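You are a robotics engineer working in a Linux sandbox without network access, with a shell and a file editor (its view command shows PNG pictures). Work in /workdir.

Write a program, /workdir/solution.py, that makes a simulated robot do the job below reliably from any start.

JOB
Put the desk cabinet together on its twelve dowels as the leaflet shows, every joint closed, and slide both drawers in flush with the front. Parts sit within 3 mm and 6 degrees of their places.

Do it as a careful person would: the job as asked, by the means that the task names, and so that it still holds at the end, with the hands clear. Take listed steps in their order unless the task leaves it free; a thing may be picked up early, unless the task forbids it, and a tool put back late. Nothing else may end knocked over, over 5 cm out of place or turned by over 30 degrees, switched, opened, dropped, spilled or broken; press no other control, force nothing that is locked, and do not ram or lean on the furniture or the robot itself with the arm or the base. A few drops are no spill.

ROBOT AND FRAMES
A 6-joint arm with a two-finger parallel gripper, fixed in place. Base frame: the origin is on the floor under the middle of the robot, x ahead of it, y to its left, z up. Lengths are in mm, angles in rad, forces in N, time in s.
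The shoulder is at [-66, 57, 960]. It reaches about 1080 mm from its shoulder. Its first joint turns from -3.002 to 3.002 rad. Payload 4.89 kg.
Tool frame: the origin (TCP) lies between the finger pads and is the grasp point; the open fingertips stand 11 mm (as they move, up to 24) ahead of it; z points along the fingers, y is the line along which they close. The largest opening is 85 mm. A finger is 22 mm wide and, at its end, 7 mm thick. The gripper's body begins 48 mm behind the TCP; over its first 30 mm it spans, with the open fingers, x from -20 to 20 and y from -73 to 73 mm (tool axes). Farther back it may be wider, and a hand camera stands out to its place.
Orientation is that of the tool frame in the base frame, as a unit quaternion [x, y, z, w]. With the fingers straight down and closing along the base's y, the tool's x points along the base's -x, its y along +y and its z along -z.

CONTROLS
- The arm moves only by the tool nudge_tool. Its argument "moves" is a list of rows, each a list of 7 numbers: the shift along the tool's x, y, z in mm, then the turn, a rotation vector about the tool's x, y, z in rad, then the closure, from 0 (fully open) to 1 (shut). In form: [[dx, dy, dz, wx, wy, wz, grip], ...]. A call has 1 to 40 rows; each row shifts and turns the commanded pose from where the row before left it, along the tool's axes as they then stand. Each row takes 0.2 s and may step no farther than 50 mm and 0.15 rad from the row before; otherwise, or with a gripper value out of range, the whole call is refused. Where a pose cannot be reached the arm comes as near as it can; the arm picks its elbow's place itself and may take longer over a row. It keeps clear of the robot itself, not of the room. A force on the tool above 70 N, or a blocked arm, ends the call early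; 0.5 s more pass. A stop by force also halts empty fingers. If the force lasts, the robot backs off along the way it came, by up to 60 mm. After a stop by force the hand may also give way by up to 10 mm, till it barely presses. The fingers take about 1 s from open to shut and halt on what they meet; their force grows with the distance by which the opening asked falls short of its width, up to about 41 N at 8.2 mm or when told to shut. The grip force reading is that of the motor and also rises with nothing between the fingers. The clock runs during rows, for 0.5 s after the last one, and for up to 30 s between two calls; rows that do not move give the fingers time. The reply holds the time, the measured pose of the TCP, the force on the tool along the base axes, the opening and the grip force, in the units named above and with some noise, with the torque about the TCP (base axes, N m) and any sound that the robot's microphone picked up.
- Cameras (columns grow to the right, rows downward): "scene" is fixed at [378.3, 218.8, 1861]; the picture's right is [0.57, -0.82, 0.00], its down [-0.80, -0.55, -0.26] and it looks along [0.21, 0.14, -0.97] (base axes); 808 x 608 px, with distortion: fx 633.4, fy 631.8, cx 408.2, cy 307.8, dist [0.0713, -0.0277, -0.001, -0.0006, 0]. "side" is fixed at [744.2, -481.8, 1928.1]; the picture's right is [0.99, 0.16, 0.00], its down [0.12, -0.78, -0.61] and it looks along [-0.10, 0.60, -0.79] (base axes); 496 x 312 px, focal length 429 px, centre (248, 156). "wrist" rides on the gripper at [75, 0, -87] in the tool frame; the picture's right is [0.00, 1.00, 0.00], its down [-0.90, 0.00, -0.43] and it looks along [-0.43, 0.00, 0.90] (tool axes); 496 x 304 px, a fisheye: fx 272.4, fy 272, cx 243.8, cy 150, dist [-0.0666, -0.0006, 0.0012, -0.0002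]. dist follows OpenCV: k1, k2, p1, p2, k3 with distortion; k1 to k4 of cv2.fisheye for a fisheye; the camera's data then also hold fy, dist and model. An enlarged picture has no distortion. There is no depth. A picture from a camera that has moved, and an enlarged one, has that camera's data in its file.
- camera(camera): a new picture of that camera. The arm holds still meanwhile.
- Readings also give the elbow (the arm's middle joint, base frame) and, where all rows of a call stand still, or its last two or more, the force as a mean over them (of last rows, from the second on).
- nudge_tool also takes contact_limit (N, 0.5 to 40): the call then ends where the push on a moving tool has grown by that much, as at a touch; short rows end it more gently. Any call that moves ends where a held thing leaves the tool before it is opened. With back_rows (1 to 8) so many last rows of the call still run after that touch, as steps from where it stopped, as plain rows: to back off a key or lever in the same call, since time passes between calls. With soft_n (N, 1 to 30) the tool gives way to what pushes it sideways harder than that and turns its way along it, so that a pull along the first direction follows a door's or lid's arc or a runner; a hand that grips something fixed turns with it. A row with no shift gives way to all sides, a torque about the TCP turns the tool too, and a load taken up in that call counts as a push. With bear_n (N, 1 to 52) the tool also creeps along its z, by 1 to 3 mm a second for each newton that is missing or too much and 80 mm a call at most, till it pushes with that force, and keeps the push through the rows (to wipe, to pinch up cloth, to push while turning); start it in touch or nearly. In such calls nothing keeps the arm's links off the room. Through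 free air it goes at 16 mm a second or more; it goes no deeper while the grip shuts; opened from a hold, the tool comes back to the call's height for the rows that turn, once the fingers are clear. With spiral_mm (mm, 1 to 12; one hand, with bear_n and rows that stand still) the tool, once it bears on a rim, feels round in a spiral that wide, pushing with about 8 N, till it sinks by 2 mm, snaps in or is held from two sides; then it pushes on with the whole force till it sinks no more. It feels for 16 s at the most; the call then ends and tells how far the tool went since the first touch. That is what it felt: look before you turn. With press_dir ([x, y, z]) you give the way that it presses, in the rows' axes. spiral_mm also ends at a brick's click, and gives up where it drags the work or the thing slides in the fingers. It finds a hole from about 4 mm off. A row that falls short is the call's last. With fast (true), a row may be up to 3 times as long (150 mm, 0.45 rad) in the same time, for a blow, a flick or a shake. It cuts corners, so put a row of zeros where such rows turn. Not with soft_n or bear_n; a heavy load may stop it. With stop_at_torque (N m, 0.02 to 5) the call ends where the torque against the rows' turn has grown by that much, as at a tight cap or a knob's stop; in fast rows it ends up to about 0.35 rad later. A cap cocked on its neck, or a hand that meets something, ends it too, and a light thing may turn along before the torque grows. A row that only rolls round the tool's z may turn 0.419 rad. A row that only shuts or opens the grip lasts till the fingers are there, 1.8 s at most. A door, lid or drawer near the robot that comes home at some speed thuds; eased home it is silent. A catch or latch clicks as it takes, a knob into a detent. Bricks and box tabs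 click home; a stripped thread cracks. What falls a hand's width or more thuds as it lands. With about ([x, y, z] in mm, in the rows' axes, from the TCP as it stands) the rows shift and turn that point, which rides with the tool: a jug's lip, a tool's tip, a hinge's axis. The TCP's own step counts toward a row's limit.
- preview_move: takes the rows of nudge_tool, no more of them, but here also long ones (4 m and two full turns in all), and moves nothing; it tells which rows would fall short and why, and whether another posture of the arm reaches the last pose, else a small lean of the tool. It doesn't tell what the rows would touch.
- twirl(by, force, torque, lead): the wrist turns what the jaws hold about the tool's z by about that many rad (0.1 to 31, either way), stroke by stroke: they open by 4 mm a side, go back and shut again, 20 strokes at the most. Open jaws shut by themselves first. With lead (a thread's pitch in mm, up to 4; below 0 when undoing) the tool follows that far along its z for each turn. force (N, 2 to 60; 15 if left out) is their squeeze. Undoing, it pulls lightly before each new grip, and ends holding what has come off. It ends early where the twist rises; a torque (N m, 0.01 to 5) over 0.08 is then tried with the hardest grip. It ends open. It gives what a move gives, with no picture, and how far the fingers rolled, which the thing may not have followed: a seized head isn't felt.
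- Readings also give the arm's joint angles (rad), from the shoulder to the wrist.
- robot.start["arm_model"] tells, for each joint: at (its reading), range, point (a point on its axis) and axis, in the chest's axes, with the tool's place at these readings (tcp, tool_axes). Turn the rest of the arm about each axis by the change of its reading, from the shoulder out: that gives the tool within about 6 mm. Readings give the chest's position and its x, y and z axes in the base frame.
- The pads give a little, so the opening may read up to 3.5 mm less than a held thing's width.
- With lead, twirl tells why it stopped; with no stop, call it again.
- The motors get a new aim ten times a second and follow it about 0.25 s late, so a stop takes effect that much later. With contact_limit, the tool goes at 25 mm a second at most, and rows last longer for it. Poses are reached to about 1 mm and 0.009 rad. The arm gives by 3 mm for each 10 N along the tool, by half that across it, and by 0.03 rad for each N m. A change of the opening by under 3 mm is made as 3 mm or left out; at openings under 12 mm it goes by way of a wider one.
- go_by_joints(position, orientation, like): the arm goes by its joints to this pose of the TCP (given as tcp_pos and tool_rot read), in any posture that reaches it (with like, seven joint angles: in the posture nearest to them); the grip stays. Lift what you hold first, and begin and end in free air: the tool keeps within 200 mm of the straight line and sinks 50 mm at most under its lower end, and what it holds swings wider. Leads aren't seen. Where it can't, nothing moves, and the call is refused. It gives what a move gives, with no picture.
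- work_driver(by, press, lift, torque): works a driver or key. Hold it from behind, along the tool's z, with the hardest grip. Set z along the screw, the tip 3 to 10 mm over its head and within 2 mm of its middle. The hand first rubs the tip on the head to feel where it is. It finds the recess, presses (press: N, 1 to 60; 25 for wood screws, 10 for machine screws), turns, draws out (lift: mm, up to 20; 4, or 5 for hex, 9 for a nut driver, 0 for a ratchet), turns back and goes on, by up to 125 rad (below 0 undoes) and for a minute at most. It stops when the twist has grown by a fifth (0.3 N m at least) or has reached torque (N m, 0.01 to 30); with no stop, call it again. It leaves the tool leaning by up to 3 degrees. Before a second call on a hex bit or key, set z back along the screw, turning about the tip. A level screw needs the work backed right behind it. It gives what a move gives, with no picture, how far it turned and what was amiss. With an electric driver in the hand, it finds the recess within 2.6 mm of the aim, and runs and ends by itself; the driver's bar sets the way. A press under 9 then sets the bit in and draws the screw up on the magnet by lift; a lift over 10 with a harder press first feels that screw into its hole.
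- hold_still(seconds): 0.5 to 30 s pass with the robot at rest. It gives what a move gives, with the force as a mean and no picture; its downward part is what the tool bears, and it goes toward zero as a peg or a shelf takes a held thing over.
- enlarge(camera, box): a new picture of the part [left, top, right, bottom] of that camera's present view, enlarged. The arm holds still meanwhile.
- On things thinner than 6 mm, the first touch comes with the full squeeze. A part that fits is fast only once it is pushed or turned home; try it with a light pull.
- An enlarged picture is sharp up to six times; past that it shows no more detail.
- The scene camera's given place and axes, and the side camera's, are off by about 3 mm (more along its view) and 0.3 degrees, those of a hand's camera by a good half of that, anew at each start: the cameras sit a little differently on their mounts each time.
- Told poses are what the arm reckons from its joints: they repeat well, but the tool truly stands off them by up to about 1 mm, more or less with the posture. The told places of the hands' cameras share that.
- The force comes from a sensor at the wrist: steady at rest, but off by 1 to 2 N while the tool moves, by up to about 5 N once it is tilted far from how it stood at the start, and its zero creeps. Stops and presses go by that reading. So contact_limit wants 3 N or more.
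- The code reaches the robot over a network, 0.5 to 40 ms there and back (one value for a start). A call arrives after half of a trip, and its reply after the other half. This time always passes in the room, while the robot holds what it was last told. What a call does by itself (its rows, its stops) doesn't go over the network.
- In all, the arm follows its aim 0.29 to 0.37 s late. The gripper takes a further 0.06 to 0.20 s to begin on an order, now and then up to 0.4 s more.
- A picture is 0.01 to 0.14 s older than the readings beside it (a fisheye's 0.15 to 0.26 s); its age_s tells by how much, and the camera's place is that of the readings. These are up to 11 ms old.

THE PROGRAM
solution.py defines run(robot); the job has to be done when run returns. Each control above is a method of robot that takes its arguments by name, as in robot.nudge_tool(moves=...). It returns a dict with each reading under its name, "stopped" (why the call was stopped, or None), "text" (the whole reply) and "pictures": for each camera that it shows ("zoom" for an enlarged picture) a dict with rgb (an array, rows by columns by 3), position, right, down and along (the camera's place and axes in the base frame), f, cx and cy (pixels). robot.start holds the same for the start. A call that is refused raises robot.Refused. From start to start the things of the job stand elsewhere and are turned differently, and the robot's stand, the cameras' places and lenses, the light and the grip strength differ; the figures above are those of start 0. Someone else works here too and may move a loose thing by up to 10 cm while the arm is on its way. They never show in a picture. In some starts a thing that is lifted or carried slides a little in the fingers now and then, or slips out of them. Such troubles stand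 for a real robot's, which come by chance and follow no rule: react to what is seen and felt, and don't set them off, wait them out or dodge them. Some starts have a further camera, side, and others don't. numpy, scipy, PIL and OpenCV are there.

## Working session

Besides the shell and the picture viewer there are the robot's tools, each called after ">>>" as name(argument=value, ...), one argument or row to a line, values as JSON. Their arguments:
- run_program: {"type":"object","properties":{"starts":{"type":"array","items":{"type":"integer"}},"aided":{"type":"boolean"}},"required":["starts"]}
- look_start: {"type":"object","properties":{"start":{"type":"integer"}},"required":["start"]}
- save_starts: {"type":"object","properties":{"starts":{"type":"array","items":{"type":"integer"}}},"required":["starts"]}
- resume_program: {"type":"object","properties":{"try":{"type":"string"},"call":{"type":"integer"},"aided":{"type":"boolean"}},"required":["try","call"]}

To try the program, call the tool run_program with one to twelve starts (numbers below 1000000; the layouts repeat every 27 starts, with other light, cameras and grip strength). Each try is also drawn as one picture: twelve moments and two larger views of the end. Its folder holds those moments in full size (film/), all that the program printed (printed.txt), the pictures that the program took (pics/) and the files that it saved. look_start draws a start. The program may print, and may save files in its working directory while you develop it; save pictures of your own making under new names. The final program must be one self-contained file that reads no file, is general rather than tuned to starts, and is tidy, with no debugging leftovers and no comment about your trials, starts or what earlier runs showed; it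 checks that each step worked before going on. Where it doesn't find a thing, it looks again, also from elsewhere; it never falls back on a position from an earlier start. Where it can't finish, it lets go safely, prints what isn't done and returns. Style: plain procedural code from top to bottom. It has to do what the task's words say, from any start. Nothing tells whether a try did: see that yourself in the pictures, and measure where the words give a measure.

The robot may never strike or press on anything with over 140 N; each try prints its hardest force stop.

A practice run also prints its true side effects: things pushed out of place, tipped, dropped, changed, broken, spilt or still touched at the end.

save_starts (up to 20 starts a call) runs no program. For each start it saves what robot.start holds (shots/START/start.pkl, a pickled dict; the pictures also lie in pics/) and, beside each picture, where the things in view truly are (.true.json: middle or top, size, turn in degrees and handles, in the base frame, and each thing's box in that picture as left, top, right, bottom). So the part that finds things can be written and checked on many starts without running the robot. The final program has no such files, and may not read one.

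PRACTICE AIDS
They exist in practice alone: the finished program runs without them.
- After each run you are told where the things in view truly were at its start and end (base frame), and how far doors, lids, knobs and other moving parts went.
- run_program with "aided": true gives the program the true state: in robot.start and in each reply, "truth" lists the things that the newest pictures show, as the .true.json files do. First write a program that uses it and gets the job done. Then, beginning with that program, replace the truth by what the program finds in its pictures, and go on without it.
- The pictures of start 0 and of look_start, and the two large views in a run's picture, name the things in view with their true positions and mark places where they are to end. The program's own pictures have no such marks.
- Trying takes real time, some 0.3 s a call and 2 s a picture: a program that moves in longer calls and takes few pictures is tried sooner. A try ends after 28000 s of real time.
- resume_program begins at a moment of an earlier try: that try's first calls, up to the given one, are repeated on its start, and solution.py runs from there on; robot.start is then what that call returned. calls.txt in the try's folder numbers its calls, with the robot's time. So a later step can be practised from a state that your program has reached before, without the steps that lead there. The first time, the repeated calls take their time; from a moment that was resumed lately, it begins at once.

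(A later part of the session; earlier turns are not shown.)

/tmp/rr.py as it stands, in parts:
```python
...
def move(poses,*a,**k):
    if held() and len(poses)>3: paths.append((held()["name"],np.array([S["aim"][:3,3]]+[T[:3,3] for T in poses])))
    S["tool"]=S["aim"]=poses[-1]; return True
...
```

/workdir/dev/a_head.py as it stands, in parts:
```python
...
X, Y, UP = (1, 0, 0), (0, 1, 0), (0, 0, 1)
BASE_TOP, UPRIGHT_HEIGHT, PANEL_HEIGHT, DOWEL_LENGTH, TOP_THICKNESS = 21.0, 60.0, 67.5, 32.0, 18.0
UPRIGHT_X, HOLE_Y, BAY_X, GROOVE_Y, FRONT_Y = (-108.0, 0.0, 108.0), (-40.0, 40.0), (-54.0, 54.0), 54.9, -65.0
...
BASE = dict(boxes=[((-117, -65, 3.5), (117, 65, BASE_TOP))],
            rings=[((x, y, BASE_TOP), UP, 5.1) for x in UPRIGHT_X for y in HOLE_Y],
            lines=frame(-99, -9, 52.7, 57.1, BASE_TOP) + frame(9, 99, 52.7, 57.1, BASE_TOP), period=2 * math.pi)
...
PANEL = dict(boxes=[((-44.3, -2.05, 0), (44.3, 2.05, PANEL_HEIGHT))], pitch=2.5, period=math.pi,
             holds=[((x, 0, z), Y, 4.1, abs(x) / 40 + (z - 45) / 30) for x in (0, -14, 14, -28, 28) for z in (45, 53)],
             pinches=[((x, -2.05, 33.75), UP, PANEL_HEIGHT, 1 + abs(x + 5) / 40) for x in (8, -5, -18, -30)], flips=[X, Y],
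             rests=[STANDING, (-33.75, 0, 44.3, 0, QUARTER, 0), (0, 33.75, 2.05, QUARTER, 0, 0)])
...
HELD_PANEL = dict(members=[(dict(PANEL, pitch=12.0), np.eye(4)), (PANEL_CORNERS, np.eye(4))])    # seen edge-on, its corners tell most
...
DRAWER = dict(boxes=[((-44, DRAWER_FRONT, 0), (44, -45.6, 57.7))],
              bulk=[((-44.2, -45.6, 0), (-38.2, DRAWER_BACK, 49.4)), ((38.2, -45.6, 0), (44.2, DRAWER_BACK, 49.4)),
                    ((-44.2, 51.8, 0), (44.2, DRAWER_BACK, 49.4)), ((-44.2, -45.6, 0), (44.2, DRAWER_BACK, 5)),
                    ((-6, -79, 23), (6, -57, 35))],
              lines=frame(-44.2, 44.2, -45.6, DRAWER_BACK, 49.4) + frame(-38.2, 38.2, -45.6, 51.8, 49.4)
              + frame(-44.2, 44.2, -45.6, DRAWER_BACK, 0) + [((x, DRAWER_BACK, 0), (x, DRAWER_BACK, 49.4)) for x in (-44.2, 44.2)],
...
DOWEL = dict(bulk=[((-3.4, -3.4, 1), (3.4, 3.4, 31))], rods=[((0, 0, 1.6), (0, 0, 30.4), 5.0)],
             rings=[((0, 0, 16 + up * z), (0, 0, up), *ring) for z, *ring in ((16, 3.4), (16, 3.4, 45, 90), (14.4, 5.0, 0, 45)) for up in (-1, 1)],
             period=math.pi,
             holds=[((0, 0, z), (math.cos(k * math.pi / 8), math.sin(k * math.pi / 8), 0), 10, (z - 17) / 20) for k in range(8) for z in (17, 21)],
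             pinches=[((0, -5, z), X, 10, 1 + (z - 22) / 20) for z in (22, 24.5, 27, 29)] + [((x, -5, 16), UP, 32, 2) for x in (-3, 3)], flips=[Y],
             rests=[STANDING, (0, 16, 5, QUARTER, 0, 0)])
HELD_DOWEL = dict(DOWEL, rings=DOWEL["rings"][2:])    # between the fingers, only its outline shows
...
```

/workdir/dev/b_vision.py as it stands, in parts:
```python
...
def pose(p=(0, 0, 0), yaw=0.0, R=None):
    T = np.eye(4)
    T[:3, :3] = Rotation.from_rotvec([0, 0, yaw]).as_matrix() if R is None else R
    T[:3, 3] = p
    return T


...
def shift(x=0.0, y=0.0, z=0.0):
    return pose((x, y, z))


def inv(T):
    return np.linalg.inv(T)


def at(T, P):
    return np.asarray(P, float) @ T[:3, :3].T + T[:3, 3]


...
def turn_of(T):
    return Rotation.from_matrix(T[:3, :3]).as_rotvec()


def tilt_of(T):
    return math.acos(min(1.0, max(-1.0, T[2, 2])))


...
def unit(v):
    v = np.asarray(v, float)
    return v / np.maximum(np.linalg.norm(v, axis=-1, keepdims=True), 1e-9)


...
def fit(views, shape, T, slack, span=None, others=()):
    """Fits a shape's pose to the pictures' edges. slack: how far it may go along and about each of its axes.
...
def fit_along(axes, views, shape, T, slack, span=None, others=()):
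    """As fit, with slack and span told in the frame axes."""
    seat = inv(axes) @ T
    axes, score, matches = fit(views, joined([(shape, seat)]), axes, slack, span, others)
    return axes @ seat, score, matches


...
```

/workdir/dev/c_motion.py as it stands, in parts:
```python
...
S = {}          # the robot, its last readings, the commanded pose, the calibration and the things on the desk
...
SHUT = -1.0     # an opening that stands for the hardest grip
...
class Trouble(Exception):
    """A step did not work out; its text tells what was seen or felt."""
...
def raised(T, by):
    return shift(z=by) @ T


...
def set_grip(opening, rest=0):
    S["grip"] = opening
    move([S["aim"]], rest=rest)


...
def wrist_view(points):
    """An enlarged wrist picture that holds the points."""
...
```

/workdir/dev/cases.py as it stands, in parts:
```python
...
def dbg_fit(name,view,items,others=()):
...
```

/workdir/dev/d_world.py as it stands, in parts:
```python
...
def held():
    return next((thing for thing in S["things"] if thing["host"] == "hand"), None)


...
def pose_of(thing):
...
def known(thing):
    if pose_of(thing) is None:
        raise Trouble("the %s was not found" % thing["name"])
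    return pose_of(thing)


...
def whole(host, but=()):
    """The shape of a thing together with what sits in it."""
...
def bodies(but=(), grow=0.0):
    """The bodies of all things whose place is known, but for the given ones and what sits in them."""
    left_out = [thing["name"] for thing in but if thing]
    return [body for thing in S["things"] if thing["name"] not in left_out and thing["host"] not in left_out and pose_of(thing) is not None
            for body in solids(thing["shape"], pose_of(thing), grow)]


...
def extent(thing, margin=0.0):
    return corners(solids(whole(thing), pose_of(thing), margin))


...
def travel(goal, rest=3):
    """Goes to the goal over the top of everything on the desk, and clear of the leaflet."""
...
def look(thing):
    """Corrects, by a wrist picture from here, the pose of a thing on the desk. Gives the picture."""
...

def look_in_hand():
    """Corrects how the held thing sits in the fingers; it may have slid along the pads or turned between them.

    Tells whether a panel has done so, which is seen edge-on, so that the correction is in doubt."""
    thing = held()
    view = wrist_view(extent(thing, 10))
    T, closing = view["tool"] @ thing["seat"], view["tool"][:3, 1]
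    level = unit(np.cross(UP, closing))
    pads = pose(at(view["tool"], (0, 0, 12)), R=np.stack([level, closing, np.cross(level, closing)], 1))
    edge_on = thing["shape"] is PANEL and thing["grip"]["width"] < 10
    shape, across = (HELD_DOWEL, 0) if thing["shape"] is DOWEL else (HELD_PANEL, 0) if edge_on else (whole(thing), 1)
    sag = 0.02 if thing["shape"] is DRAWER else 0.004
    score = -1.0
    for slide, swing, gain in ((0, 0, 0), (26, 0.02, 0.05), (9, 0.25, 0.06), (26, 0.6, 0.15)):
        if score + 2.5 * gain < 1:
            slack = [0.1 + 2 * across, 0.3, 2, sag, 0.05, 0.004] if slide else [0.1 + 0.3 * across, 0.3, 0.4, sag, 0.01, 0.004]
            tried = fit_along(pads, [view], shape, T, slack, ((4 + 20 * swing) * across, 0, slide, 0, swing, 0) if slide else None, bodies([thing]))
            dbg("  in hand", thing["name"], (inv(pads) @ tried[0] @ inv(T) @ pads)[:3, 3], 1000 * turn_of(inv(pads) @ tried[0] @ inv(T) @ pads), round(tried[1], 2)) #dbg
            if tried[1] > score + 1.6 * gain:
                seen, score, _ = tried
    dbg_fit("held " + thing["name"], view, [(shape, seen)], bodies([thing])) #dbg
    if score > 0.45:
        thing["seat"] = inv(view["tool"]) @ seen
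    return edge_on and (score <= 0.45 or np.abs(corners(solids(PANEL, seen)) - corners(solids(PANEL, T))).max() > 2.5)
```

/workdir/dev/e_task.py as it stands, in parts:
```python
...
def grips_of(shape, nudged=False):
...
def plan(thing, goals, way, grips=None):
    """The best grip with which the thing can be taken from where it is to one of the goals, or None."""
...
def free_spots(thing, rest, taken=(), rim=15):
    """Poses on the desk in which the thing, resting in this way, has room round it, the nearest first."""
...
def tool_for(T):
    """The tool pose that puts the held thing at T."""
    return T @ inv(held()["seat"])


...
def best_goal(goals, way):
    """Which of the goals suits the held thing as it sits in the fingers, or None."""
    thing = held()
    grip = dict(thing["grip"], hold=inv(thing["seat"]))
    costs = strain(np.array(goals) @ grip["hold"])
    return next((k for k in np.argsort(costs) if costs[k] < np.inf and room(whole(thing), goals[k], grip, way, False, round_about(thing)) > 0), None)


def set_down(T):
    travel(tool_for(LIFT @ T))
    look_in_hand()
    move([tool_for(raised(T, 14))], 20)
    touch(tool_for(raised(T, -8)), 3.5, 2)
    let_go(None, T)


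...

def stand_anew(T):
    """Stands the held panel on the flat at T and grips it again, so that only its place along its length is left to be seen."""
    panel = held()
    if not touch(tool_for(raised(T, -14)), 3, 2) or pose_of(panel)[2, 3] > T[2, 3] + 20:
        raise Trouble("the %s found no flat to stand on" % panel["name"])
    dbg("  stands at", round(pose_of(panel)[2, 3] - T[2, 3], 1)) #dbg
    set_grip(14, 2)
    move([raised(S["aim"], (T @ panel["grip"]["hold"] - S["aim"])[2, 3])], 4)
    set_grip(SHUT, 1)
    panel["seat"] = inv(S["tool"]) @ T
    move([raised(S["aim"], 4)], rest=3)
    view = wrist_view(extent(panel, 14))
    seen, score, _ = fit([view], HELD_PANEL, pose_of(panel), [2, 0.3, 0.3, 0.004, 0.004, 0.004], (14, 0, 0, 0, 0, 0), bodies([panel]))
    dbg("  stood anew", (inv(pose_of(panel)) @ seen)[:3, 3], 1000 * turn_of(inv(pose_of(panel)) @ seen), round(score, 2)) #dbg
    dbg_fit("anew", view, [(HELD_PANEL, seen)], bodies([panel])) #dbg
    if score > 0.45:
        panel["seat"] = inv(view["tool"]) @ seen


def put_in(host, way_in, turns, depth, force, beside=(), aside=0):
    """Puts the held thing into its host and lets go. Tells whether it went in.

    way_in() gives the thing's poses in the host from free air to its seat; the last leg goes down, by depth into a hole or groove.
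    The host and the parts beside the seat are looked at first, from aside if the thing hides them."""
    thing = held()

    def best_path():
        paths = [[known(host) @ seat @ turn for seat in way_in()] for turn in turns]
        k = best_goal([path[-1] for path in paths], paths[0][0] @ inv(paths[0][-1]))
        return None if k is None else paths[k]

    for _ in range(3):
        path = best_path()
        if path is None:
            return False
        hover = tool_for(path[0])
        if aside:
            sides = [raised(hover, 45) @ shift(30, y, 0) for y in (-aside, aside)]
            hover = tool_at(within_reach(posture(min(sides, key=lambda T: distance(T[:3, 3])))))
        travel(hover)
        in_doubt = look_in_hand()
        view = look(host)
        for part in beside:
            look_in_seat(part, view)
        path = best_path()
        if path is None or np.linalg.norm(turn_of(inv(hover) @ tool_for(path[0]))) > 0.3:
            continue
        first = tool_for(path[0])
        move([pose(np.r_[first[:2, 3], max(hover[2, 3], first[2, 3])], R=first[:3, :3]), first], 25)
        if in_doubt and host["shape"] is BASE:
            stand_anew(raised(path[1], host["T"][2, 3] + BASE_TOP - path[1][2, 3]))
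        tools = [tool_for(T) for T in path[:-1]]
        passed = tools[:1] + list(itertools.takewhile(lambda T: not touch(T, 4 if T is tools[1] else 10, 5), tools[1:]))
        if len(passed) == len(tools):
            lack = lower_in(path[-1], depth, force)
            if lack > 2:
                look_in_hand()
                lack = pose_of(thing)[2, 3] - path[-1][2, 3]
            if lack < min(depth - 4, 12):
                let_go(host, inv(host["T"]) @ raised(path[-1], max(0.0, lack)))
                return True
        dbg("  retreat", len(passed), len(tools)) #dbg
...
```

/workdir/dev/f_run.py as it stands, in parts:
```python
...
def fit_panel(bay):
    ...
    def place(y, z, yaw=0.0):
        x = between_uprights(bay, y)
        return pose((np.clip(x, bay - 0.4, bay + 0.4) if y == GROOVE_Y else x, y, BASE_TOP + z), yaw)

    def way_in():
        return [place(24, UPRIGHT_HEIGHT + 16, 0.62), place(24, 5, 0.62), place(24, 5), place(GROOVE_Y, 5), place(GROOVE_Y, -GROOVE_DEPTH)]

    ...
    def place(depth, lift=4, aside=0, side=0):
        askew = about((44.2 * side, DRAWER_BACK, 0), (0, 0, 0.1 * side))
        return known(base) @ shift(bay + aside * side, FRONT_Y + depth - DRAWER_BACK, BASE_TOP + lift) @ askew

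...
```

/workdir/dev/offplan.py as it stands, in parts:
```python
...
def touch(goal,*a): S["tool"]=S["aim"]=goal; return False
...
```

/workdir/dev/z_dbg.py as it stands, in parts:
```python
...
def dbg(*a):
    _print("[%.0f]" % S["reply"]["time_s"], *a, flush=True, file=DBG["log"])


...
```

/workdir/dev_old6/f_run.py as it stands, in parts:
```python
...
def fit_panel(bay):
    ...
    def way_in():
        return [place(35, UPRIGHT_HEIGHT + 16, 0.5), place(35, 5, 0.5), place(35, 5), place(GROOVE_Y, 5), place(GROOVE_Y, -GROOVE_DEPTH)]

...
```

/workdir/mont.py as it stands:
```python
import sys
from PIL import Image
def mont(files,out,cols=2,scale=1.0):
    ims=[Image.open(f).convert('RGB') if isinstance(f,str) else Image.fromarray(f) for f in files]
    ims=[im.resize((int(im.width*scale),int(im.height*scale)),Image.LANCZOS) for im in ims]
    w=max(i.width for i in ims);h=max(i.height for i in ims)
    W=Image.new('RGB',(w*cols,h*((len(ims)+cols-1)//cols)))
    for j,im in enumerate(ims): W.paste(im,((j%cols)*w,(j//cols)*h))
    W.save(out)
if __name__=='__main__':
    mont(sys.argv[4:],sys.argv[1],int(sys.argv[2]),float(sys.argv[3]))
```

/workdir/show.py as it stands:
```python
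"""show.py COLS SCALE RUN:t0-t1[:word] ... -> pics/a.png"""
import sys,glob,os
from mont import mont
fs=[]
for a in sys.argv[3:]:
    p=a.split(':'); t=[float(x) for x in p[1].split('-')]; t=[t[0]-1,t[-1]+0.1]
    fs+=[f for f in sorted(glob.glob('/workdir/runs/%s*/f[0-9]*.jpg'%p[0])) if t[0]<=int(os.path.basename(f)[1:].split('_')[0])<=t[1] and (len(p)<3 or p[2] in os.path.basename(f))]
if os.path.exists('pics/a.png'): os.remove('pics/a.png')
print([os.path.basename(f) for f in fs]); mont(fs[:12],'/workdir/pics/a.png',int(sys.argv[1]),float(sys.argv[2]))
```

>>> resume_program(
  try="023_start13",
  call=289,
  aided=true,
)

```text
start 13: the program ran to its end; ended at 1290 s after 319 calls; force stops 0; side effects: none; picture: runs/026_start13/film.png
truly, at the start (base frame, mm): cabinet base middle [783.0, 275.0, 750.0], turned -49.0 degrees; beech dowel middle [437.0, 345.0, 762.0], turned -38.0 degrees; beech dowel middle [468.0, 321.0, 762.0], turned -38.0 degrees; beech dowel middle [499.0, 296.0, 762.0], turned -38.0 degrees; beech dowel middle [531.0, 271.0, 762.0], turned -38.0 degrees; beech dowel middle [461.0, 377.0, 762.0], turned -38.0 degrees; beech dowel middle [493.0, 352.0, 762.0], turned -38.0 degrees; beech dowel middle [524.0, 327.0, 762.0], turned -38.0 degrees; beech dowel middle [556.0, 302.0, 762.0], turned -38.0 degrees; beech dowel middle [486.0, 408.0, 762.0], turned -38.0 degrees; beech dowel middle [518.0, 383.0, 762.0], turned -38.0 degrees; beech dowel middle [549.0, 359.0, 762.0], turned -38.0 degrees; beech dowel middle [580.0, 334.0, 762.0], turned -38.0 degrees; cabinet upright middle [683.0, 137.0, 770.0], turned -112.0 degrees; cabinet upright middle [773.0, 60.0, 770.0], turned -46.0 degrees; cabinet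 upright middle [949.0, -23.0, 770.0], turned -60.0 degrees
truly, at the end (base frame, mm): cabinet base middle [783.0, 276.0, 750.0], turned -50.0 degrees; beech dowel middle [524.0, 327.0, 762.0], turned -38.0 degrees; beech dowel middle [556.0, 302.0, 762.0], turned -38.0 degrees; beech dowel middle [486.0, 408.0, 762.0], turned -38.0 degrees; beech dowel middle [518.0, 383.0, 762.0], turned -38.0 degrees; beech dowel middle [549.0, 359.0, 762.0], turned -38.0 degrees; beech dowel middle [580.0, 334.0, 762.0], turned -38.0 degrees; cabinet upright middle [783.0, 276.0, 791.0], turned -50.0 degrees; cabinet upright middle [713.0, 359.0, 791.0], turned -49.0 degrees; cabinet upright middle [853.0, 192.0, 791.0], turned -50.0 degrees; thin back panel middle [788.0, 352.0, 786.0], turned -50.0 degrees; yellow drawer middle [932.0, 140.0, 769.0], turned -38.0 degrees; thin back panel middle [1118.0, -93.0, 774.0], turned -49.0 degrees; teal drawer middle [1086.0, 126.0, 769.0], turned -48.0 degrees; cabinet top middle [610.0, 475.0, 762.0], turned -53.0 degrees
[658] back panel: the back panel 1 did not go in
[811] back panel: the back panel 1 did not go in
[863] back panel: the rack is not where it was seen
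[1181] back panel: the back panel 1 is not in the rack
[1253] back panel: no way was found to take the back panel 1
[1270] back panel: no way was found to take the back panel 1
[1280] back panel: no way was found to take the back panel 1
[1290] Not done: back panel, upper dowel, upper dowel, upper dowel, upper dowel, upper dowel, upper dowel, top, drawer, drawer, put the rack back, check the drawers, clear the hand
[1290] TRUE beech dowel 6 ['22']
[1290] TRUE cabinet base (-0 0 10 y-1 t0)
[1290] TRUE cabinet top (-264 -1 22 y-4 t0)
[1290] TRUE cabinet upright (-109 1 51 y0 t0) (-0 0 51 y-1 t0) (109 -2 51 y-1 t1)
[1290] TRUE teal drawer (311 132 29 y1 t0)
[1290] TRUE thin back panel (-54 53 46 y-1 t4) (498 13 34 y0 t0)
[1290] TRUE yellow drawer (200 24 29 y11 t0)
```

```bash
cd /workdir && grep -v "  check " runs/026*/log.txt | cut -c1-230 | sed -n 1,150p
```

```text
[515] === step 12 back panel (-54.0,) real 2 cpu 0
[515] pick back panel 2 lean 20 room 7.4 [22.2  0.  67.4]  
[524]   look rack [ 1.1  0.5 -0.2] 3 0.84
[524]   look rack [ 1.1  0.5 -0.2] 3 0.84
[524]   seat back panel 2 [0.2 0.1 0.1] [-0.2 -0.8 -0.7] 0.94
[529]   gripped 3.9 [-0.2  0.6  0.7]
[536]   in hand back panel 2 [ 0.  -0.1 -0.1] [-0.9 -2.8 -0.2] 0.86
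[536]   in hand back panel 2 [-0.  -0.1 -0.7] [-1.3  5.9 -0.1] 0.93
[536] TEST: pretend that the panel slid False
[536]   look base [-0.6  0.2 -0.6] -1 0.79
[536]   look base [-0.6  0.2 -0.6] -1 0.79
[536]   look base [-0.6  0.2 -0.6] -1 0.79
[536]   seat upright 2 [-0.  -0.3 -0.1] [ 2.6 -0.   1.7] 0.93
[536]   seat upright 3 [ 0.2 -1.   0.3] [-1.1 -2.1  0.9] 0.81
[546]   stands at 0.8
[552]   stood anew [-1.4  0.1 -0.1] [-1.2 -1.2  0.2] 0.82
[566]   lowered 8.2 [ 0.5 -0.3]
[568]        press 8.39 [ 1.2 -1.9  5.9]
[570]        press 2.09 [ 2.4 -0.6 -0.2]
[572]        press -0.01 [0.2 0.2 0.6]
[584]   pressed -0.18
[585] === step 13 back panel (54.0,) real 105 cpu 1
[585] pick back panel 1 lean 40 room 2.8 [29.3  0.  71.3]  
[596]   look rack [-0.1  1.2 -0.4] 0 0.93
[596]   seat back panel 1 [ 0.2  0.1 -0. ] [-0.1  0.5 -1. ] 0.96
[600]   gripped 3.9 [-0.7  0.6  0.3]
[607]   in hand back panel 1 [-0.1  0.1  0.1] [ 0.1 -4.7  1.1] 0.93
[607] TEST: pretend that the panel slid False
[607]   look base [-0.1  1.2 -0.7] -2 0.79
[607]   look base [-0.1  1.2 -0.7] -2 0.79
[607]   look base [-0.1  1.2 -0.7] -2 0.79
[607]   seat upright 3 [ 0.9  2.1 -0. ] [-0.3 -0.  26.7] 0.9
[607]   seat upright 1 [-0.   0.4 -0.1] [-2.4 -1.6  3.7] 0.85
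[617]   stands at 0.1
[622]   stood anew [-0.5 -0.4 -0.3] [ 4.4 -1.8  1.3] 0.97
[637]   lowered 5.0 [-0.4 -0.3]
[639]        press 4.95 [-1.  -0.7  8.6]
[640]        press 4.75 [ 0.   0.1 11.3]
[641]   in hand back panel 1 [-0.1 -0.   0.4] [ -0.  -15.   -0.5] 0.61
[641]   in hand back panel 1 [ 0.1 -0.  -4.6] [-0.   8.7 -1.1] 0.72
[641]   in hand back panel 1 [-0.2 -0.  -2.1] [ -0.1 192.2  -0.2] 0.72
[641]   retreat 4 4
[658] !!!! back panel: the back panel 1 did not go in
[662]   in hand back panel 1 [-0.1  0.1 -0. ] [ 0.1  2.2 -0.2] 0.48
[662]   in hand back panel 1 [ 0.1  0.2 -2.4] [ 0.3 -6.8 -0.6] 0.57
[662]   in hand back panel 1 [-0.  -0.2 -8.9] [  -0.4 -119.     0.1] 0.57
[662]   in hand back panel 1 [-0.   0.  12.9] [ 0.   2.6 -0.2] 0.7
[672] move back panel 1 from [ 54.1 502.9 940.1] to [1040.9  -79.8  746.3] [0. 0. 1.] rack
[683]   in hand back panel 1 [-0.   0.2  0.1] [ 0.4 -2.6 -0.4] 0.21
[683]   in hand back panel 1 [ 0.3 -0.1 13.7] [  -0.2 -102.3    0.3] 0.93
[683]   look rack [-0.4 -0.1 -0.3] 0 0.94
[688]   lowered 4.0 [-0.2  0.4]
[690]        press 4.0 [-0.2  0.1  5.7]
[692]        press 3.9 [-0.3 -0.1  7.1]
[692]   in hand back panel 1 [ 0.1 -0.   0. ] [ 0.  -1.   0.5] 0.96
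[695] pick back panel 1 lean 20 room 6.5 [22.2  0.  67.4]  
[706]   look rack [ 0.6 -0.9 -0.2] -2 0.82
[706]   look rack [ 0.6 -0.9 -0.2] -2 0.82
[706]   seat back panel 1 [ 0.8 -0.1  0. ] [-17.1   0.3  -0.3] 0.88
[710]   gripped 3.9 [-0.7  0.2 -0.1]
[717]   in hand back panel 1 [-0.  -0.1 -0.4] [ -0.4 -20.9  -0.2] 0.65
[717]   in hand back panel 1 [ 0.  -0.1 -0.5] [ -0.4 -22.1  -0.2] 0.66
[717]   in hand back panel 1 [-0.  -0.1 -2.7] [ 0.6 83.8 -0.2] 0.64
[717]   look base [-0.5  0.4  0.7] -9 0.73
[717]   look base [-0.4  0.6  0.7] -12 0.73
[717]   look base [-0.5  0.6  0.7] -12 0.73
[717]   seat upright 3 [-0.2 -0.2 -0.2] [  2.1   0.2 -10.4] 0.9
[717]   seat upright 1 [ 0.4 -0.2  0.5] [ 7.1  2.1 17.6] 0.74
[735]   lowered 13.5 [-0.2  0.7]
[735]   in hand back panel 1 [-0.   0.1 -0. ] [ 0.3 -1.   0.3] 0.44
[735]   in hand back panel 1 [0.1 0.1 1.8] [ 0.2 27.3  0.5] 0.86
[735]   retreat 4 4
[755]   in hand back panel 1 [-0.  -0.1  0.1] [ 0.1 -2.  -0.4] 0.62
[755]   in hand back panel 1 [ 0.  -0.1 -5.8] [ 0.4 25.2 -0.5] 0.67
[755]   in hand back panel 1 [ 0.  -0.1 -5.8] [ 0.4 25.2 -0.5] 0.67
[755]   in hand back panel 1 [ 0.8 -0.1 -9.2] [ 1.5 61.5 -0.3] 0.57
[755]   look base [ 0.2  0.2 -0.2] 4 0.8
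[755]   look base [ 0.2  0.2 -0.2] 4 0.8
[755]   seat upright 3 [ 0.1  0.  -0.2] [ 0.8  0.5 -3.9] 0.89
[755]   seat upright 1 [0.3 1.  0.3] [ 7.1  1.8 -6.8] 0.76
[774]   lowered 10.3 [-0.4  0.5]
[776]        press 10.22 [-1.6  0.5  4. ]
[778]        press 9.82 [-0.1  0.5  8.7]
[780]        press 9.32 [-1.9  2.1  9.9]
[781]        press 7.52 [-2.4  2.6  9. ]
[783]        press 6.52 [-2.6  2.4  9. ]
[785]        press 5.22 [-2.6  2.1  9.3]
[786]        press 4.12 [-2.8  2.3 10.6]
[788]        press 3.92 [-2.7  2.2 10.1]
[791]        press 4.12 [-1.7  0.3  7.5]
[792]        press 3.92 [-1.4  1.2  9.1]
[794]        press 3.92 [ 0.9  0.  12.8]
[795]   in hand back panel 1 [-0.   0.  -0.2] [ 0.  -6.5  0.1] 0.23
[795]   in hand back panel 1 [ 0.  0. -7.] [  0.1 -18.9  -0. ] 0.56
[795]   in hand back panel 1 [ 0.  -0.   1.3] [  -0.  -187.5   -0. ] 0.0
[795]   in hand back panel 1 [ 0.7 -0.  -1.5] [  0.1 523.5  -0. ] 0.82
[795]   retreat 4 4
[811] !!!! back panel: the back panel 1 did not go in
[815]   in hand back panel 1 [-0.   0.  -0.1] [-0.5  2.3  0.5] 0.44
[815]   in hand back panel 1 [-0.  -0.   7.2] [-0.1  3.8 -0.1] 0.39
[815]   in hand back panel 1 [0.1 0.  7.7] [ -0.2 275.2   0.4] 0.44
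[815]   in hand back panel 1 [  1.6   0.  -20.9] [   0.  -601.3   -0. ] 0.56
[824] move back panel 1 from [ 43.9 491.8 947.3] to [1079.   -48.1  746.3] [0. 0. 1.] rack
[834]   in hand back panel 1 [ 0.  -0.2  0.2] [ 1.8  6.7 -1.3] 0.57
[834]   in hand back panel 1 [ 0.  -0.2  0.2] [ 1.8  8.2 -1.3] 0.56
[834]   in hand back panel 1 [-0.2 -0.  -5.8] [   1.3 -203.9    0.1] 0.59
[834]   in hand back panel 1 [-0.9 -0.2 -1.2] [ -0.2 -43.4  -0.9] 0.65
[834]   look rack [ 0.1 -0.2 -0.1] 1 0.94
[839]   lowered 5.2 [-0.   0.1]
[841]        press 5.13 [-0.7  0.6  5.4]
[843]        press 5.13 [-0.3  1.3  7.3]
[844]   in hand back panel 1 [ 0.  -0.   0.1] [ 0.1  1.8 -0. ] 0.51
[844]   in hand back panel 1 [-0.  -0.1  1.4] [-1.4  4.  -0.4] 0.62
[844]   in hand back panel 1 [-0.  -0.   1.1] [ 0.  40.1 -0.1] 0.81
[856] move rack from [1060.1  -64.6  740.1] to [820.   20.  740.1] [0. 0. 1.] None
[856] pick rack lean 20 room 8.0 [ 0.  45.4 28.6]  
[863]   look rack [ 0.1  0.5 -0.1] 2 0.42
[863]   look rack [ 0.1  0.5 -0.1] 2 0.42
[863]   look rack [ 0.1  0.5 -0.1] 2 0.42
[863] !!!! back panel: the rack is not where it was seen
[876]     guess rack [1068.6  -76.1  780.4] [49.4 -0.6 86.9] 0.83 0.83 153
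[876]     guess rack [1068.6  -76.1  780.4] [49.4 -0.6 86.9] 0.83 0.83 153
[876]     guess rack [1062.3  -68.8  782. ] [23.6 -0.7 97.2] 0.79 0.79 144
[892]     inspected rack [1059.3  -64.3  779.3] [  0.3  -1.7 100. ] 0.48 0.48 [-33, -33, 58, 58, 70, 70, -42, -42]
[898]     guess rack [1051.7  -66.9  776.5] [ 7.  24.7 96.7] 0.52 0.52 44
[898]     guess rack [1051.7  -66.9  776.5] [ 7.  24.7 96.7] 0.52 0.52 44
[898]     guess rack [1059.4  -65.1  777.9] [ 0.3 -3.9 99.9] 0.49 0.49 41
[912]     inspected rack [1060.   -63.8  779.8] [ -0.4  -2.1 100. ] 0.53 0.53 [-46, -46, 72, 72, 72, 72, 93, 93]
[926]     inspected rack [1100.1 -110.   776.5] [ 8.5  0.6 99.6] 0.44 0.44 [46, 46, 45, 45]
[932]     guess rack [315.2 660.5 793.4] [  4.1 -44.2  89.6] 0.44 0.44 13
[932]     guess rack [315.2 660.5 793.4] [  4.1 -44.2  89.6] 0.44 0.44 13
[932]     guess rack [337.9 667.6 794.1] [  2.6 -86.   51. ] 0.49 0.49 27
[932]     guess rack [337.9 667.6 794.1] [  2.6 -86.   51. ] 0.49 0.49 27
[932]     guess rack [329.5 673.5 788.4] [-44.1   0.2  89.8] 0.42 0.42 13
[932]     guess rack [754.7 315.7 816.7] [-3.5 67.  74.2] 0.42 0.42 18
[932]     guess rack [749.3 320.5 851.3] [-3.1 25.9 96.5] 0.42 0.42 15
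[932]     guess rack [752.8 319.1 797.6] [-2.9 56.2 82.7] 0.41 0.41 14
[932]     guess rack [573.4 427.8 787. ] [-71.1  -0.9  70.3] 0.43 0.43 23
[932]     guess rack [578.9 423.2 784.3] [24.3 -1.3 97. ] 0.43 0.43 22
[932]     guess rack [570.5 429.9 786.3] [51.5 -0.9 85.7] 0.42 0.42 19
[932]     guess rack [868.4 160.6 787.2] [-52.4   4.   85.1] 0.57 0.57 56
[932]     guess rack [869.3 161.6 792. ] [-71.7   4.   69.6] 0.54 0.54 50
[932]     guess rack [862.9 156.6 790.5] [46.1  2.9 88.7] 0.48 0.48 32
[932]     guess rack [882.5 172.6 858.8] [  0.   -0.4 100. ] 0.51 0.51 31
[932]     guess rack [875.4 167.5 795.7] [68.1  3.2 73.2] 0.47 0.47 31
[932]     guess rack [885.  175.4 790.3] [52.1  2.8 85.3] 0.47 0.47 30
[932]     guess rack [743.6 348.4 857. ] [-4.2 -0.5 99.9] 0.41 0.41 13
[932]     guess rack [750.2 330.4 864.6] [-21.8  -0.7  97.6] 0.42 0.42 12
[932]     guess rack [750.3 345.5 789.1] [ -0.3 -23.1  97.3] 0.43 0.43 11
[932]     guess rack [1068.5  -75.8  782.3] [50.  -1.1 86.6] 0.83 0.83 151
```

```bash
cd /workdir && python3 show.py 4 0.55 026:552-552 026:607-662 026:683-683:held 026:717-735
```

```text
['f0551_004_anew.jpg', 'f0606_006_held_back_panel_1.jpg', 'f0606_007_base.jpg', 'f0622_008_anew.jpg', 'f0641_009_held_back_panel_1.jpg', 'f0661_010_held_back_panel_1.jpg', 'f0683_011_held_back_panel_1.jpg', 'f0716_015_held_back_panel_1.jpg', 'f0716_016_base.jpg', 'f0734_017_held_back_panel_1.jpg']
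```

View /workdir/pics/a.png

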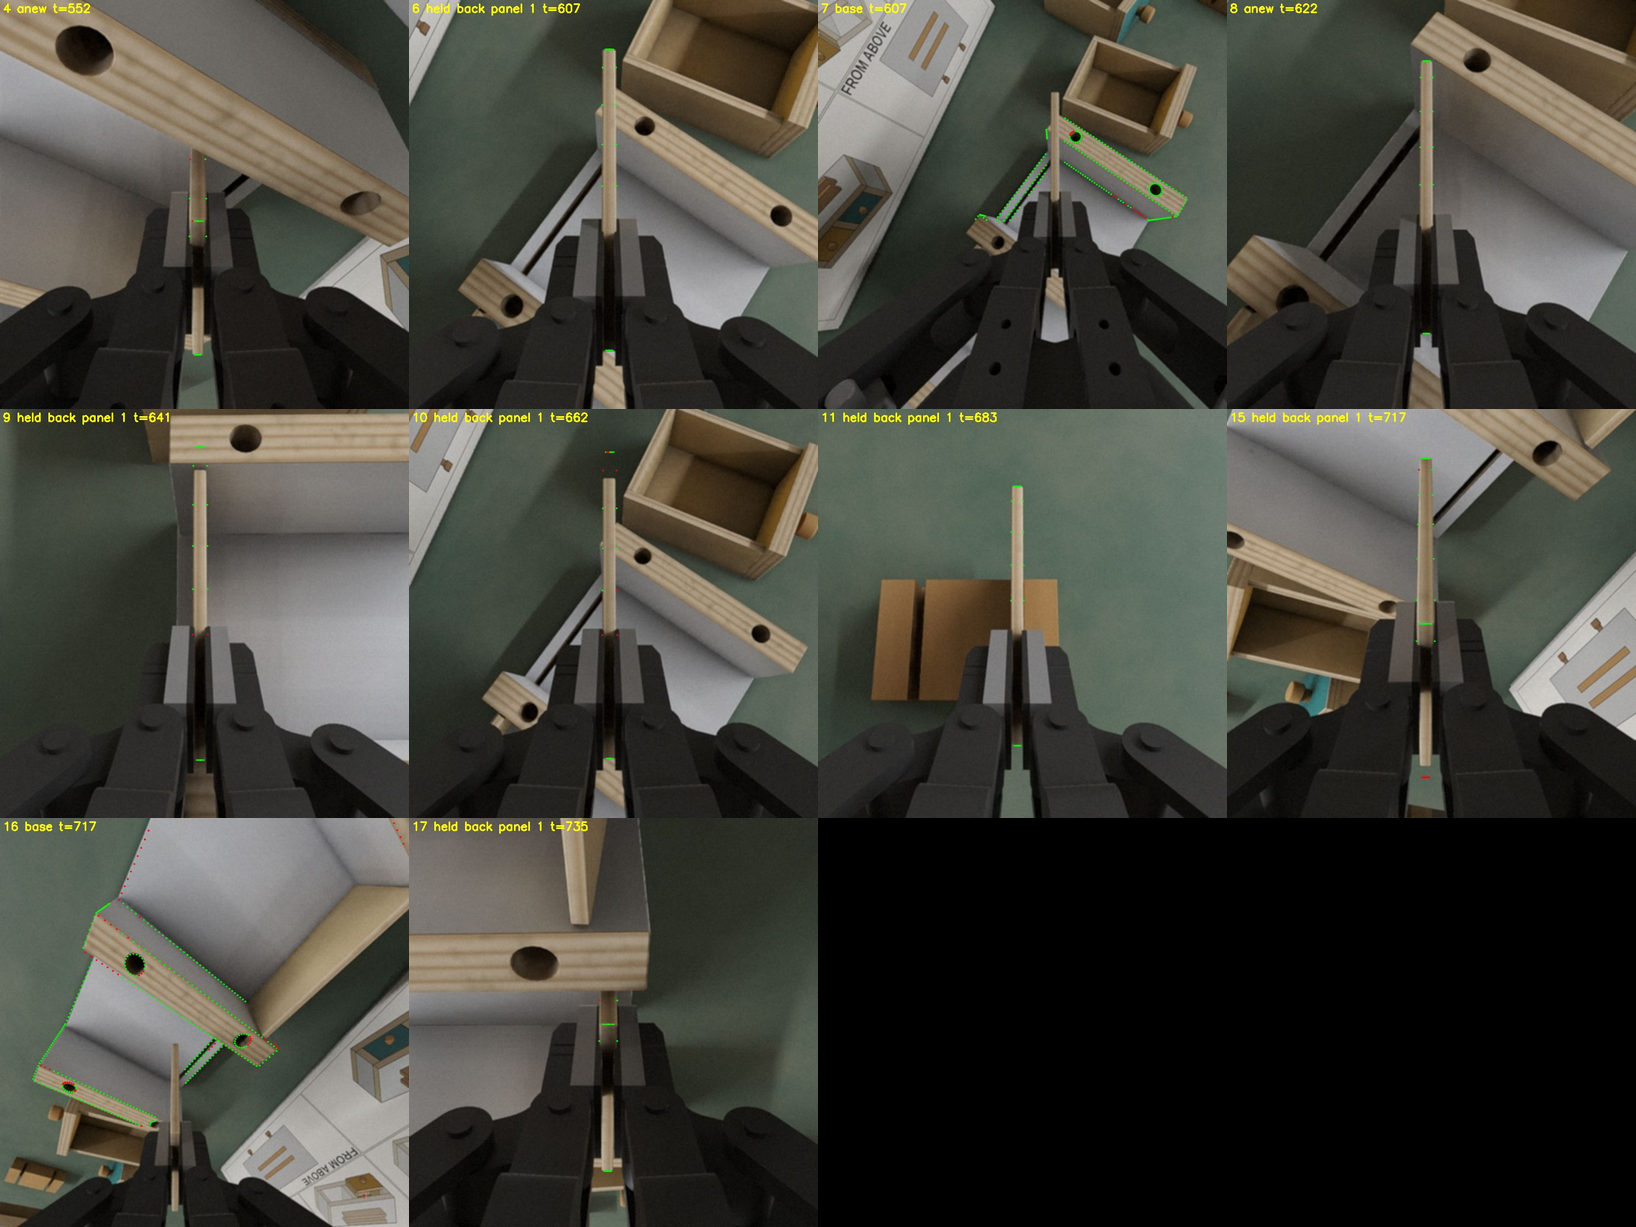

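```bash
cd /workdir && for f in runs/02[1-6]*/log.txt; do echo $f; awk '/=== step (12|13) /{p=1} /=== step 14 /{p=0} p' $f | grep -E "pick|lowered|pressed|touch|seat upright|retreat" | head -24 | sed -E 's/^\[[0-9]+\] +//; s/room.*//; s/seat upright [0-9] (\[[^]]*\]) \[[^]]* ([-0-9.]+) *\] .*/U\1 \2/' | tr '\n' ' '; echo; done | cut -c1-900
```

```text
runs/021_start1/log.txt
pick back panel 2 lean 0  U[-0.1  0.2  0.2] 2.4 U[-0.3 -0.5 -0.1] 1.2 lowered 0.3 [ 0.3 -0.2] touch -0.41 pressed -0.41 pick back panel 1 lean 10  U[0.1 0.3 0.1] -1.3 U[ 0.1  0.  -0.1] 1.1 lowered 4.4 [-0.4  0. ] retreat 4 4 U[-0.  -0.1  0. ] 0.8 U[ 0.1  0.1 -0.1] 3.1 lowered -0.1 [-0.2 -0.3] touch -0.41 pressed -0.41 
runs/022_start2/log.txt
pick back panel 2 lean 0  U[-0.1 -0.2  0. ] 0.4 U[0.2 0.4 0.1] 2.2 lowered -0.5 [-0.3  0.2] touch 0.2 pressed 0.2 pick back panel 1 lean 0  U[-0.4 -0.9 -0.1] -2.6 U[-0.1  1.3  0.1] 12.2 lowered -0.5 [0.1 0.5] touch 0.1 pressed 0.1 
runs/022_start3/log.txt
pick back panel 2 lean 0  pick back panel 2 lean 10  U[-0.   0.3 -0.1] 3.3 U[-0.2 -0.3  0.1] 2.9 lowered -0.0 [-0.1  0.2] touch -0.38 pressed -0.58 pick back panel 1 lean 10  U[0.1 0.6 0.1] -0.5 U[-0.1  0.5  0.1] 1.9 lowered 0.1 [-0.1 -0. ] touch -0.58 pressed -0.48 
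runs/022_start5/log.txt
pick back panel 2 lean 0  U[ 0.9 -1.6 -0. ] -25.5 U[-0.1 -0.3  0.3] -0. lowered 0.7 [-0.2 -0.3] touch 0.47 pressed 0.17 pick back panel 1 lean 20  pick rack lean 0  pick back panel 1 lean 50  lowered 16.8 [-0.1  0.2] mv {'bear_n': 10, 'spiral_mm': 3, 'press_dir': [0.6477178122151493, 0.0016241179365626757, 0.7618785979276147]} p [805.5 180.6 800.6] F [ 2.3 -4.3  8.3] M [0.19, -0.04, 0.25] w 67.9 the tool went since the first touch: [-1.5, -1.8, -0.7] lowered -0.5 [-0.5  0. ] pick back panel 1 lean 50  U[ 0.1  0.8 -0.2] -3.7 U[-0.2  0.3  0. ] -0.6 lowered 8.6 [0.1 0.2] touch 0.17 pressed 0.07 
runs/022_start6/log.txt
pick back panel 2 lean 0  U[ 0.1 -0.3 -0.1] 3.6 U[0.7 1.7 0.1] 3.3 lowered 0.0 [0.6 0.9] touch 0.36 pressed 0.36 pick back panel 1 lean 0  U[-0.4 -1.2 -0.1] -10.4 U[0.4 1.3 0.2] 14.6 lowered 7.0 [0.6 0.4] touch 0.16 pressed 0.06 
runs/023_start0/log.txt
pick back panel 2 lean 0  U[ 0.2 -0.3 -0.1] -3.4 U[ 0.1 -0.1 -0. ] 2.9 lowered 0.7 [-0.4  0.3] touch 0.28 pressed 0.28 pick back panel 1 lean 0  U[-0.   0.  -0.2] -2.3 U[-0.3 -0.8 -0. ] 1.3 lowered 0.5 [-0.9 -0.5] touch 0.28 pressed 0.18 
runs/023_start10/log.txt
pick back panel 2 lean 0  U[ 0.1  0.2 -0.1] 7.1 U[-0.4  0.1  0.2] 4.1 lowered 0.0 [-0.1  0.3] touch 0.55 pressed 0.45 pick back panel 1 lean 0  U[ 0.5 -1.   0. ] -0.2 U[-0.2  0.3  0.3] -1. lowered -0.3 [-0.   0.2] touch 0.55 pressed 0.35 
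runs/023_start11/log.txt
pick back panel 2 lean 0  U[ 0.4  0.1 -0.1] -0.9 U[ 0.2 -0.5  0. ] 6.7 lowered -0.7 [-0.3  0. ] touch 0.5 pressed 0.5 pick back panel 1 lean 0  U[ 0.3  1.4 -0. ] -9.1 U[0.2 0.1 0.1] 1. lowered 8.7 [-0.8 -0.7] mv {'bear_n': 10, 'spiral_mm': 3, 'press_dir': [-0.0037908414507735926, 0.0006925045093969514, 0.9999925749517338]} p [614.5 427.5 820.3] F [ 0.5 -0.3  1.7] M [0.06, 0.05, 0.01] w 4.0 the tool went since the first touch: [0.2, 0.7, -8.9] / stopped in row 4: it sank and bears again, or is held from two sides; the commanded pose is now the measured one lowered -0.5 [0.1 0. ] touch 0.7 pressed 0.7 
runs/023_start12/log.txt
pick back panel 2 lean 10  U[-0.4  0.   0. ] 3.4 U[0.1 0.3 0.1] 0.8 lowered 0.7 [-0.1  0.1] touch 0.12 pressed 0.12 pick back panel 1 lean 40  U[ 0. -0.  0.] -0. U[-0.   0.2 -0.1] 0.3 lowered 0.1 [ 0.1 -0.8] touch 0.12 pressed 0.12 
runs/023_start13/log.txt
pick back panel 2 lean 20  U[ 0.1 -0.5 -0.1] 3.7 U[ 0.  -1.3  0.4] -0.2 lowered 2.1 [ 0.4 -0.7] touch 5.52 pressed 5.52 touch 5.62 pressed 5.22 touch 5.72 pressed 5.42 
runs/023_start4/log.txt
pick back panel 2 lean 0  U[-0.2 -0.1  0. ] -2.5 U[-0.2 -0.1 -0.1] 0.8 lowered 0.1 [ 0.1 -0.3] touch 0.78 pressed 0.78 pick back panel 1 lean 0  U[ 0.1 -0.2  0.2] -6. U[-0.2  0.   0.2] -1. lowered -1.3 [-0.3  0.3] touch 0.58 pressed 0.58 
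runs/023_start7/log.txt
pick back panel 2 lean 10  U[-0.   0.1 -0.1] -0.4 U[ 0.2  0.  -0. ] 3.5 lowered -0.4 [ 0.4 -0.2] touch 0.2 pressed 0.2 pick back panel 1 lean 10  U[-0.2 -0.5 -0.1] -3.4 U[-0.2 -0.4 -0.1] 5.7 lowered -0.2 [ 0.1 -0.1] touch 0.2 pressed 0.2 
runs/023_start8/log.txt
pick back panel 2 lean 0  U[ 0.1  0.1 -0. ] 0.9 U[0.5 0.8 0. ] 1.3 lowered -0.5 [0.  0.2] touch 0.07 pressed -0.03 pick back panel 1 lean 0  U[-0.2 -1.   0. ] -5.3 U[ 0.  -0.   0.1] -0.1 lowered -0.7 [-0.5 -0.8] touch 0.17 pressed 0.07 
runs/023_start9/log.txt
pick back panel 2 lean 0  U[-0.1  0.1 -0.1] 2.3 U[-0.9 -1.   0.2] 0.1 lowered 8.0 [-0.7  0.1] touch -0.35 pressed -0.35 pick back panel 1 lean 0  U[ 0.2  0.9 -0.1] 1.1 U[ 0.4 -0.3  0.1] -4.4 lowered 0.3 [-0.   0.3] touch -0.25 pressed -6.25 pick back panel 1 lean 4  U[-0.1  0.1 -0. ] -1.5 U[-0.3  0.2  0. ] -4.9 lowered 0.6 [ 0.3 -0.3] touch -0.35 pressed -0.25 
runs/024_start10/log.txt

runs/025_start13/log.txt
pick back panel 2 lean 20  U[ 0.1 -0.4 -0.3] 3.7 U[ 0.  -0.9  0.2] -0.1 lowered 2.0 [ 0.8 -0.2] touch 5.52 pressed 5.52 touch 5.82 pressed -0.38 pick back panel 1 lean 40  lowered -0.1 [ 0.3 -0.3] pick back panel 1 lean 30  pick back panel 1 lean 30  lowered 4.1 [ 0.2 -0.1] pick back panel 1 lean 30  pick rack lean 20  pick drawer 1 lean 0  pick back panel 1 lean 5  pick drawer 1 lean 0  pick back panel 1 lean 7  
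runs/026_start13/log.txt
pick back panel 2 lean 20  U[-0.  -0.3 -0.1] 1.7 U[ 0.2 -1.   0.3] 0.9 lowered 8.2 [ 0.5 -0.3] pressed -0.18 pick back panel 1 lean 40  U[ 0.9  2.1 -0. ] 26.7 U[-0.   0.4 -0.1] 3.7 lowered 5.0 [-0.4 -0.3] retreat 4 4 lowered 4.0 [-0.2  0.4] pick back panel 1 lean 20  U[-0.2 -0.2 -0.2] -10.4 U[ 0.4 -0.2  0.5] 17.6 lowered 13.5 [-0.2  0.7] retreat 4 4 U[ 0.1  0.  -0.2] -3.9 U[0.3 1.  0.3] -6.8 lowered 10.3 [-0.4  0.5] retreat 4 4 lowered 5.2 [-0.   0.1] pick rack lean 20  pick back panel 1 lean 20  pick rack lean 20  
```

```bash
cd /workdir && for f in runs/02[1-6]*/log.txt; do grep -E "pick back panel|in hand back panel|lowered" $f | awk '/pick/{printf "\n%s %s %s %s %s | ", $7,$10,$11,$12,$13; n=0} /in hand/{ if(n==0) printf "%s ", $NF; n++ } /lowered/{n=99}' ; done | cut -c1-100 | paste - - | column -t -s $'\t'; python3 - <<'EOF'
def sub(path, old, new):
    s=open(path).read()
    assert s.count(old)==1,(path,old,s.count(old))
    open(path,'w').write(s.replace(old,new))
sub('dev/f_run.py','''[place(24, UPRIGHT_HEIGHT + 16, 0.62), place(24, 5, 0.62), place(24, 5), place(GROOVE_Y, 5)''','''[place(35, UPRIGHT_HEIGHT + 16, 0.5), place(35, 5, 0.5), place(35, 5), place(GROOVE_Y, 5)''')
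s=open('dev/e_task.py').read()
a=s.index('def stand_anew('); b=s.index('def put_in(')
s=s[:a]+'''def square_up(goals, way):
    """Stands the held panel on the desk between the loose fingers and grips it anew, as suits the goals best.

    It then sits square in the fingers, and only its place along its length is left to be seen."""
    panel, now = held(), dict(held())
    grips = [grip for grip in grips_of(PANEL) if np.allclose(grip["take"], grip["hold"]) and grip["hold"][1, 1] * panel["seat"][1, 1] > 0.5]
    for T in free_spots(panel, np.eye(4)):
        panel.update(host=None, T=T)
        grip = plan(panel, goals, way, grips)
        panel.update(now)
        if grip and best_goal([T], shift(z=45)) is not None:
            break
    else:
        raise Trouble("the %s finds no place to stand" % panel["name"])
    dbg("square up at", T[:3, 3], "lean %.0f" % math.degrees(math.pi - tilt_of(grip["hold"])), grip["hold"][:3, 3]) #dbg
    travel(tool_for(raised(T, 45)), 0)
    if not touch(tool_for(raised(T, -16)), 3, 3):
        raise Trouble("the %s did not meet the desk" % panel["name"])
    dbg("  stands at", round(pose_of(panel)[2, 3] - T[2, 3], 1)) #dbg
    set_grip(14, 2)
    move([T @ grip["hold"]], 12, rest=1)
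    panel.update(T=T, grip=grip, seat=inv(grip["hold"]))
    set_grip(SHUT, 2)
    view = wrist_view(extent(panel, 20))
    seen, score, _ = fit([view], HELD_PANEL, T, [2, 0.6, 0.2, 0.008, 0.002, 0.008], (20, 0, 0, 0, 0, 0), bodies([panel]))
    dbg("  stood anew", (inv(T) @ seen)[:3, 3], 1000 * turn_of(inv(T) @ seen), round(score, 2)) #dbg
    dbg_fit("anew", view, [(HELD_PANEL, seen)], bodies([panel])) #dbg
    if score > 0.45:
        panel["seat"] = inv(view["tool"]) @ seen
    move([raised(S["aim"], 25)], 9)


'''+s[b:]
open('dev/e_task.py','w').write(s)
sub('dev/e_task.py','''    for _ in range(3):
        path = best_path()
        if path is None:
            return False
        hover = tool_for(path[0])
''','''    sure = not (edge_on(thing) and host["shape"] is BASE and abs(at(inv(thing["seat"]), (0, 0, 12))[0]) > 6)
    for _ in range(4):
        if not sure:
            path = [known(host) @ seat for seat in way_in()]
            square_up([path[-1] @ turn for turn in turns], path[0] @ inv(path[-1]))
        path = best_path()
        if path is None:
            return False
        hover = tool_for(path[0])
''')
sub('dev/e_task.py','''        in_doubt = look_in_hand()
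        view = look(host)''','''        sure = look_in_hand()
        if not sure:
            continue
        view = look(host)''')
sub('dev/e_task.py','''        first = tool_for(path[0])
        move([pose(np.r_[first[:2, 3], max(hover[2, 3], first[2, 3])], R=first[:3, :3]), first], 25)
        if in_doubt and host["shape"] is BASE:
            stand_anew(raised(path[1], host["T"][2, 3] + BASE_TOP - path[1][2, 3]))
        tools = [tool_for(T) for T in path[:-1]]
''','''        tools = [tool_for(T) for T in path[:-1]]
        move([pose(np.r_[tools[0][:2, 3], max(hover[2, 3], tools[0][2, 3])], R=tools[0][:3, :3]), tools[0]], 25)
''')
sub('dev/e_task.py','''                look_in_hand()
                lack = pose_of(thing)[2, 3] - path[-1][2, 3]
            if lack < min(depth - 4, 12):''','''                sure = look_in_hand()
                lack = pose_of(thing)[2, 3] - path[-1][2, 3]
            if sure and lack < min(depth - 4, 12):''')
sub('dev/e_task.py','''    The host and the parts beside the seat are looked at first, from aside if the thing hides them."""''','''    The host and the parts beside the seat are looked at first, from aside if the thing hides them.
    A panel that has moved in the fingers, or is held off its middle and would swing at a touch, is squared up first."""''')
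s=open('dev/d_world.py').read()
a=s.index('def look_in_hand(')
s=s[:a]+'''def edge_on(thing):
    """Whether the held thing is a panel between the pads, of which the wrist camera sees only the edges."""
    return thing["shape"] is PANEL and thing["grip"]["width"] < 10


def look_in_hand():
    """Corrects how the held thing sits in the fingers; it may have slid along the pads or turned between them.

    Gives False for a panel that has done so, as a picture of its edges does not tell how."""
    thing = held()
    view = wrist_view(extent(thing, 10))
    T, closing = view["tool"] @ thing["seat"], view["tool"][:3, 1]
    level = unit(np.cross(UP, closing))
    pads = pose(at(view["tool"], (0, 0, 12)), R=np.stack([level, closing, np.cross(level, closing)], 1))
    shape, across = (HELD_DOWEL, 0) if thing["shape"] is DOWEL else (HELD_PANEL, 0) if edge_on(thing) else (whole(thing), 1)
    sag = 0.02 if thing["shape"] is DRAWER else 0.004
    score = -1.0
    for slide, swing, gain in ((0, 0, 0), (26, 0.02, 0.05), (9, 0.25, 0.06), (26, 0.6, 0.15))[:1 if edge_on(thing) else 4]:
        if score + 2.5 * gain < 1:
            slack = [0.1 + 2 * across, 0.3, 2, sag, 0.05, 0.004] if slide else [0.1 + 0.3 * across, 0.3, 0.4, sag, 0.01, 0.004]
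            tried = fit_along(pads, [view], shape, T, slack, ((4 + 20 * swing) * across, 0, slide, 0, swing, 0) if slide else None, bodies([thing]))
            dbg("  in hand", thing["name"], (inv(pads) @ tried[0] @ inv(T) @ pads)[:3, 3], 1000 * turn_of(inv(pads) @ tried[0] @ inv(T) @ pads), round(tried[1], 2)) #dbg
            if tried[1] > score + 1.6 * gain:
                seen, score, _ = tried
    dbg_fit("held " + thing["name"], view, [(shape, seen)], bodies([thing])) #dbg
    if score > (0.7 if edge_on(thing) else 0.45):
        thing["seat"] = inv(view["tool"]) @ seen
    return score > 0.7 or not edge_on(thing)
'''
open('dev/d_world.py','w').write(s)
EOF
```

```text
bash: column: command not found
```

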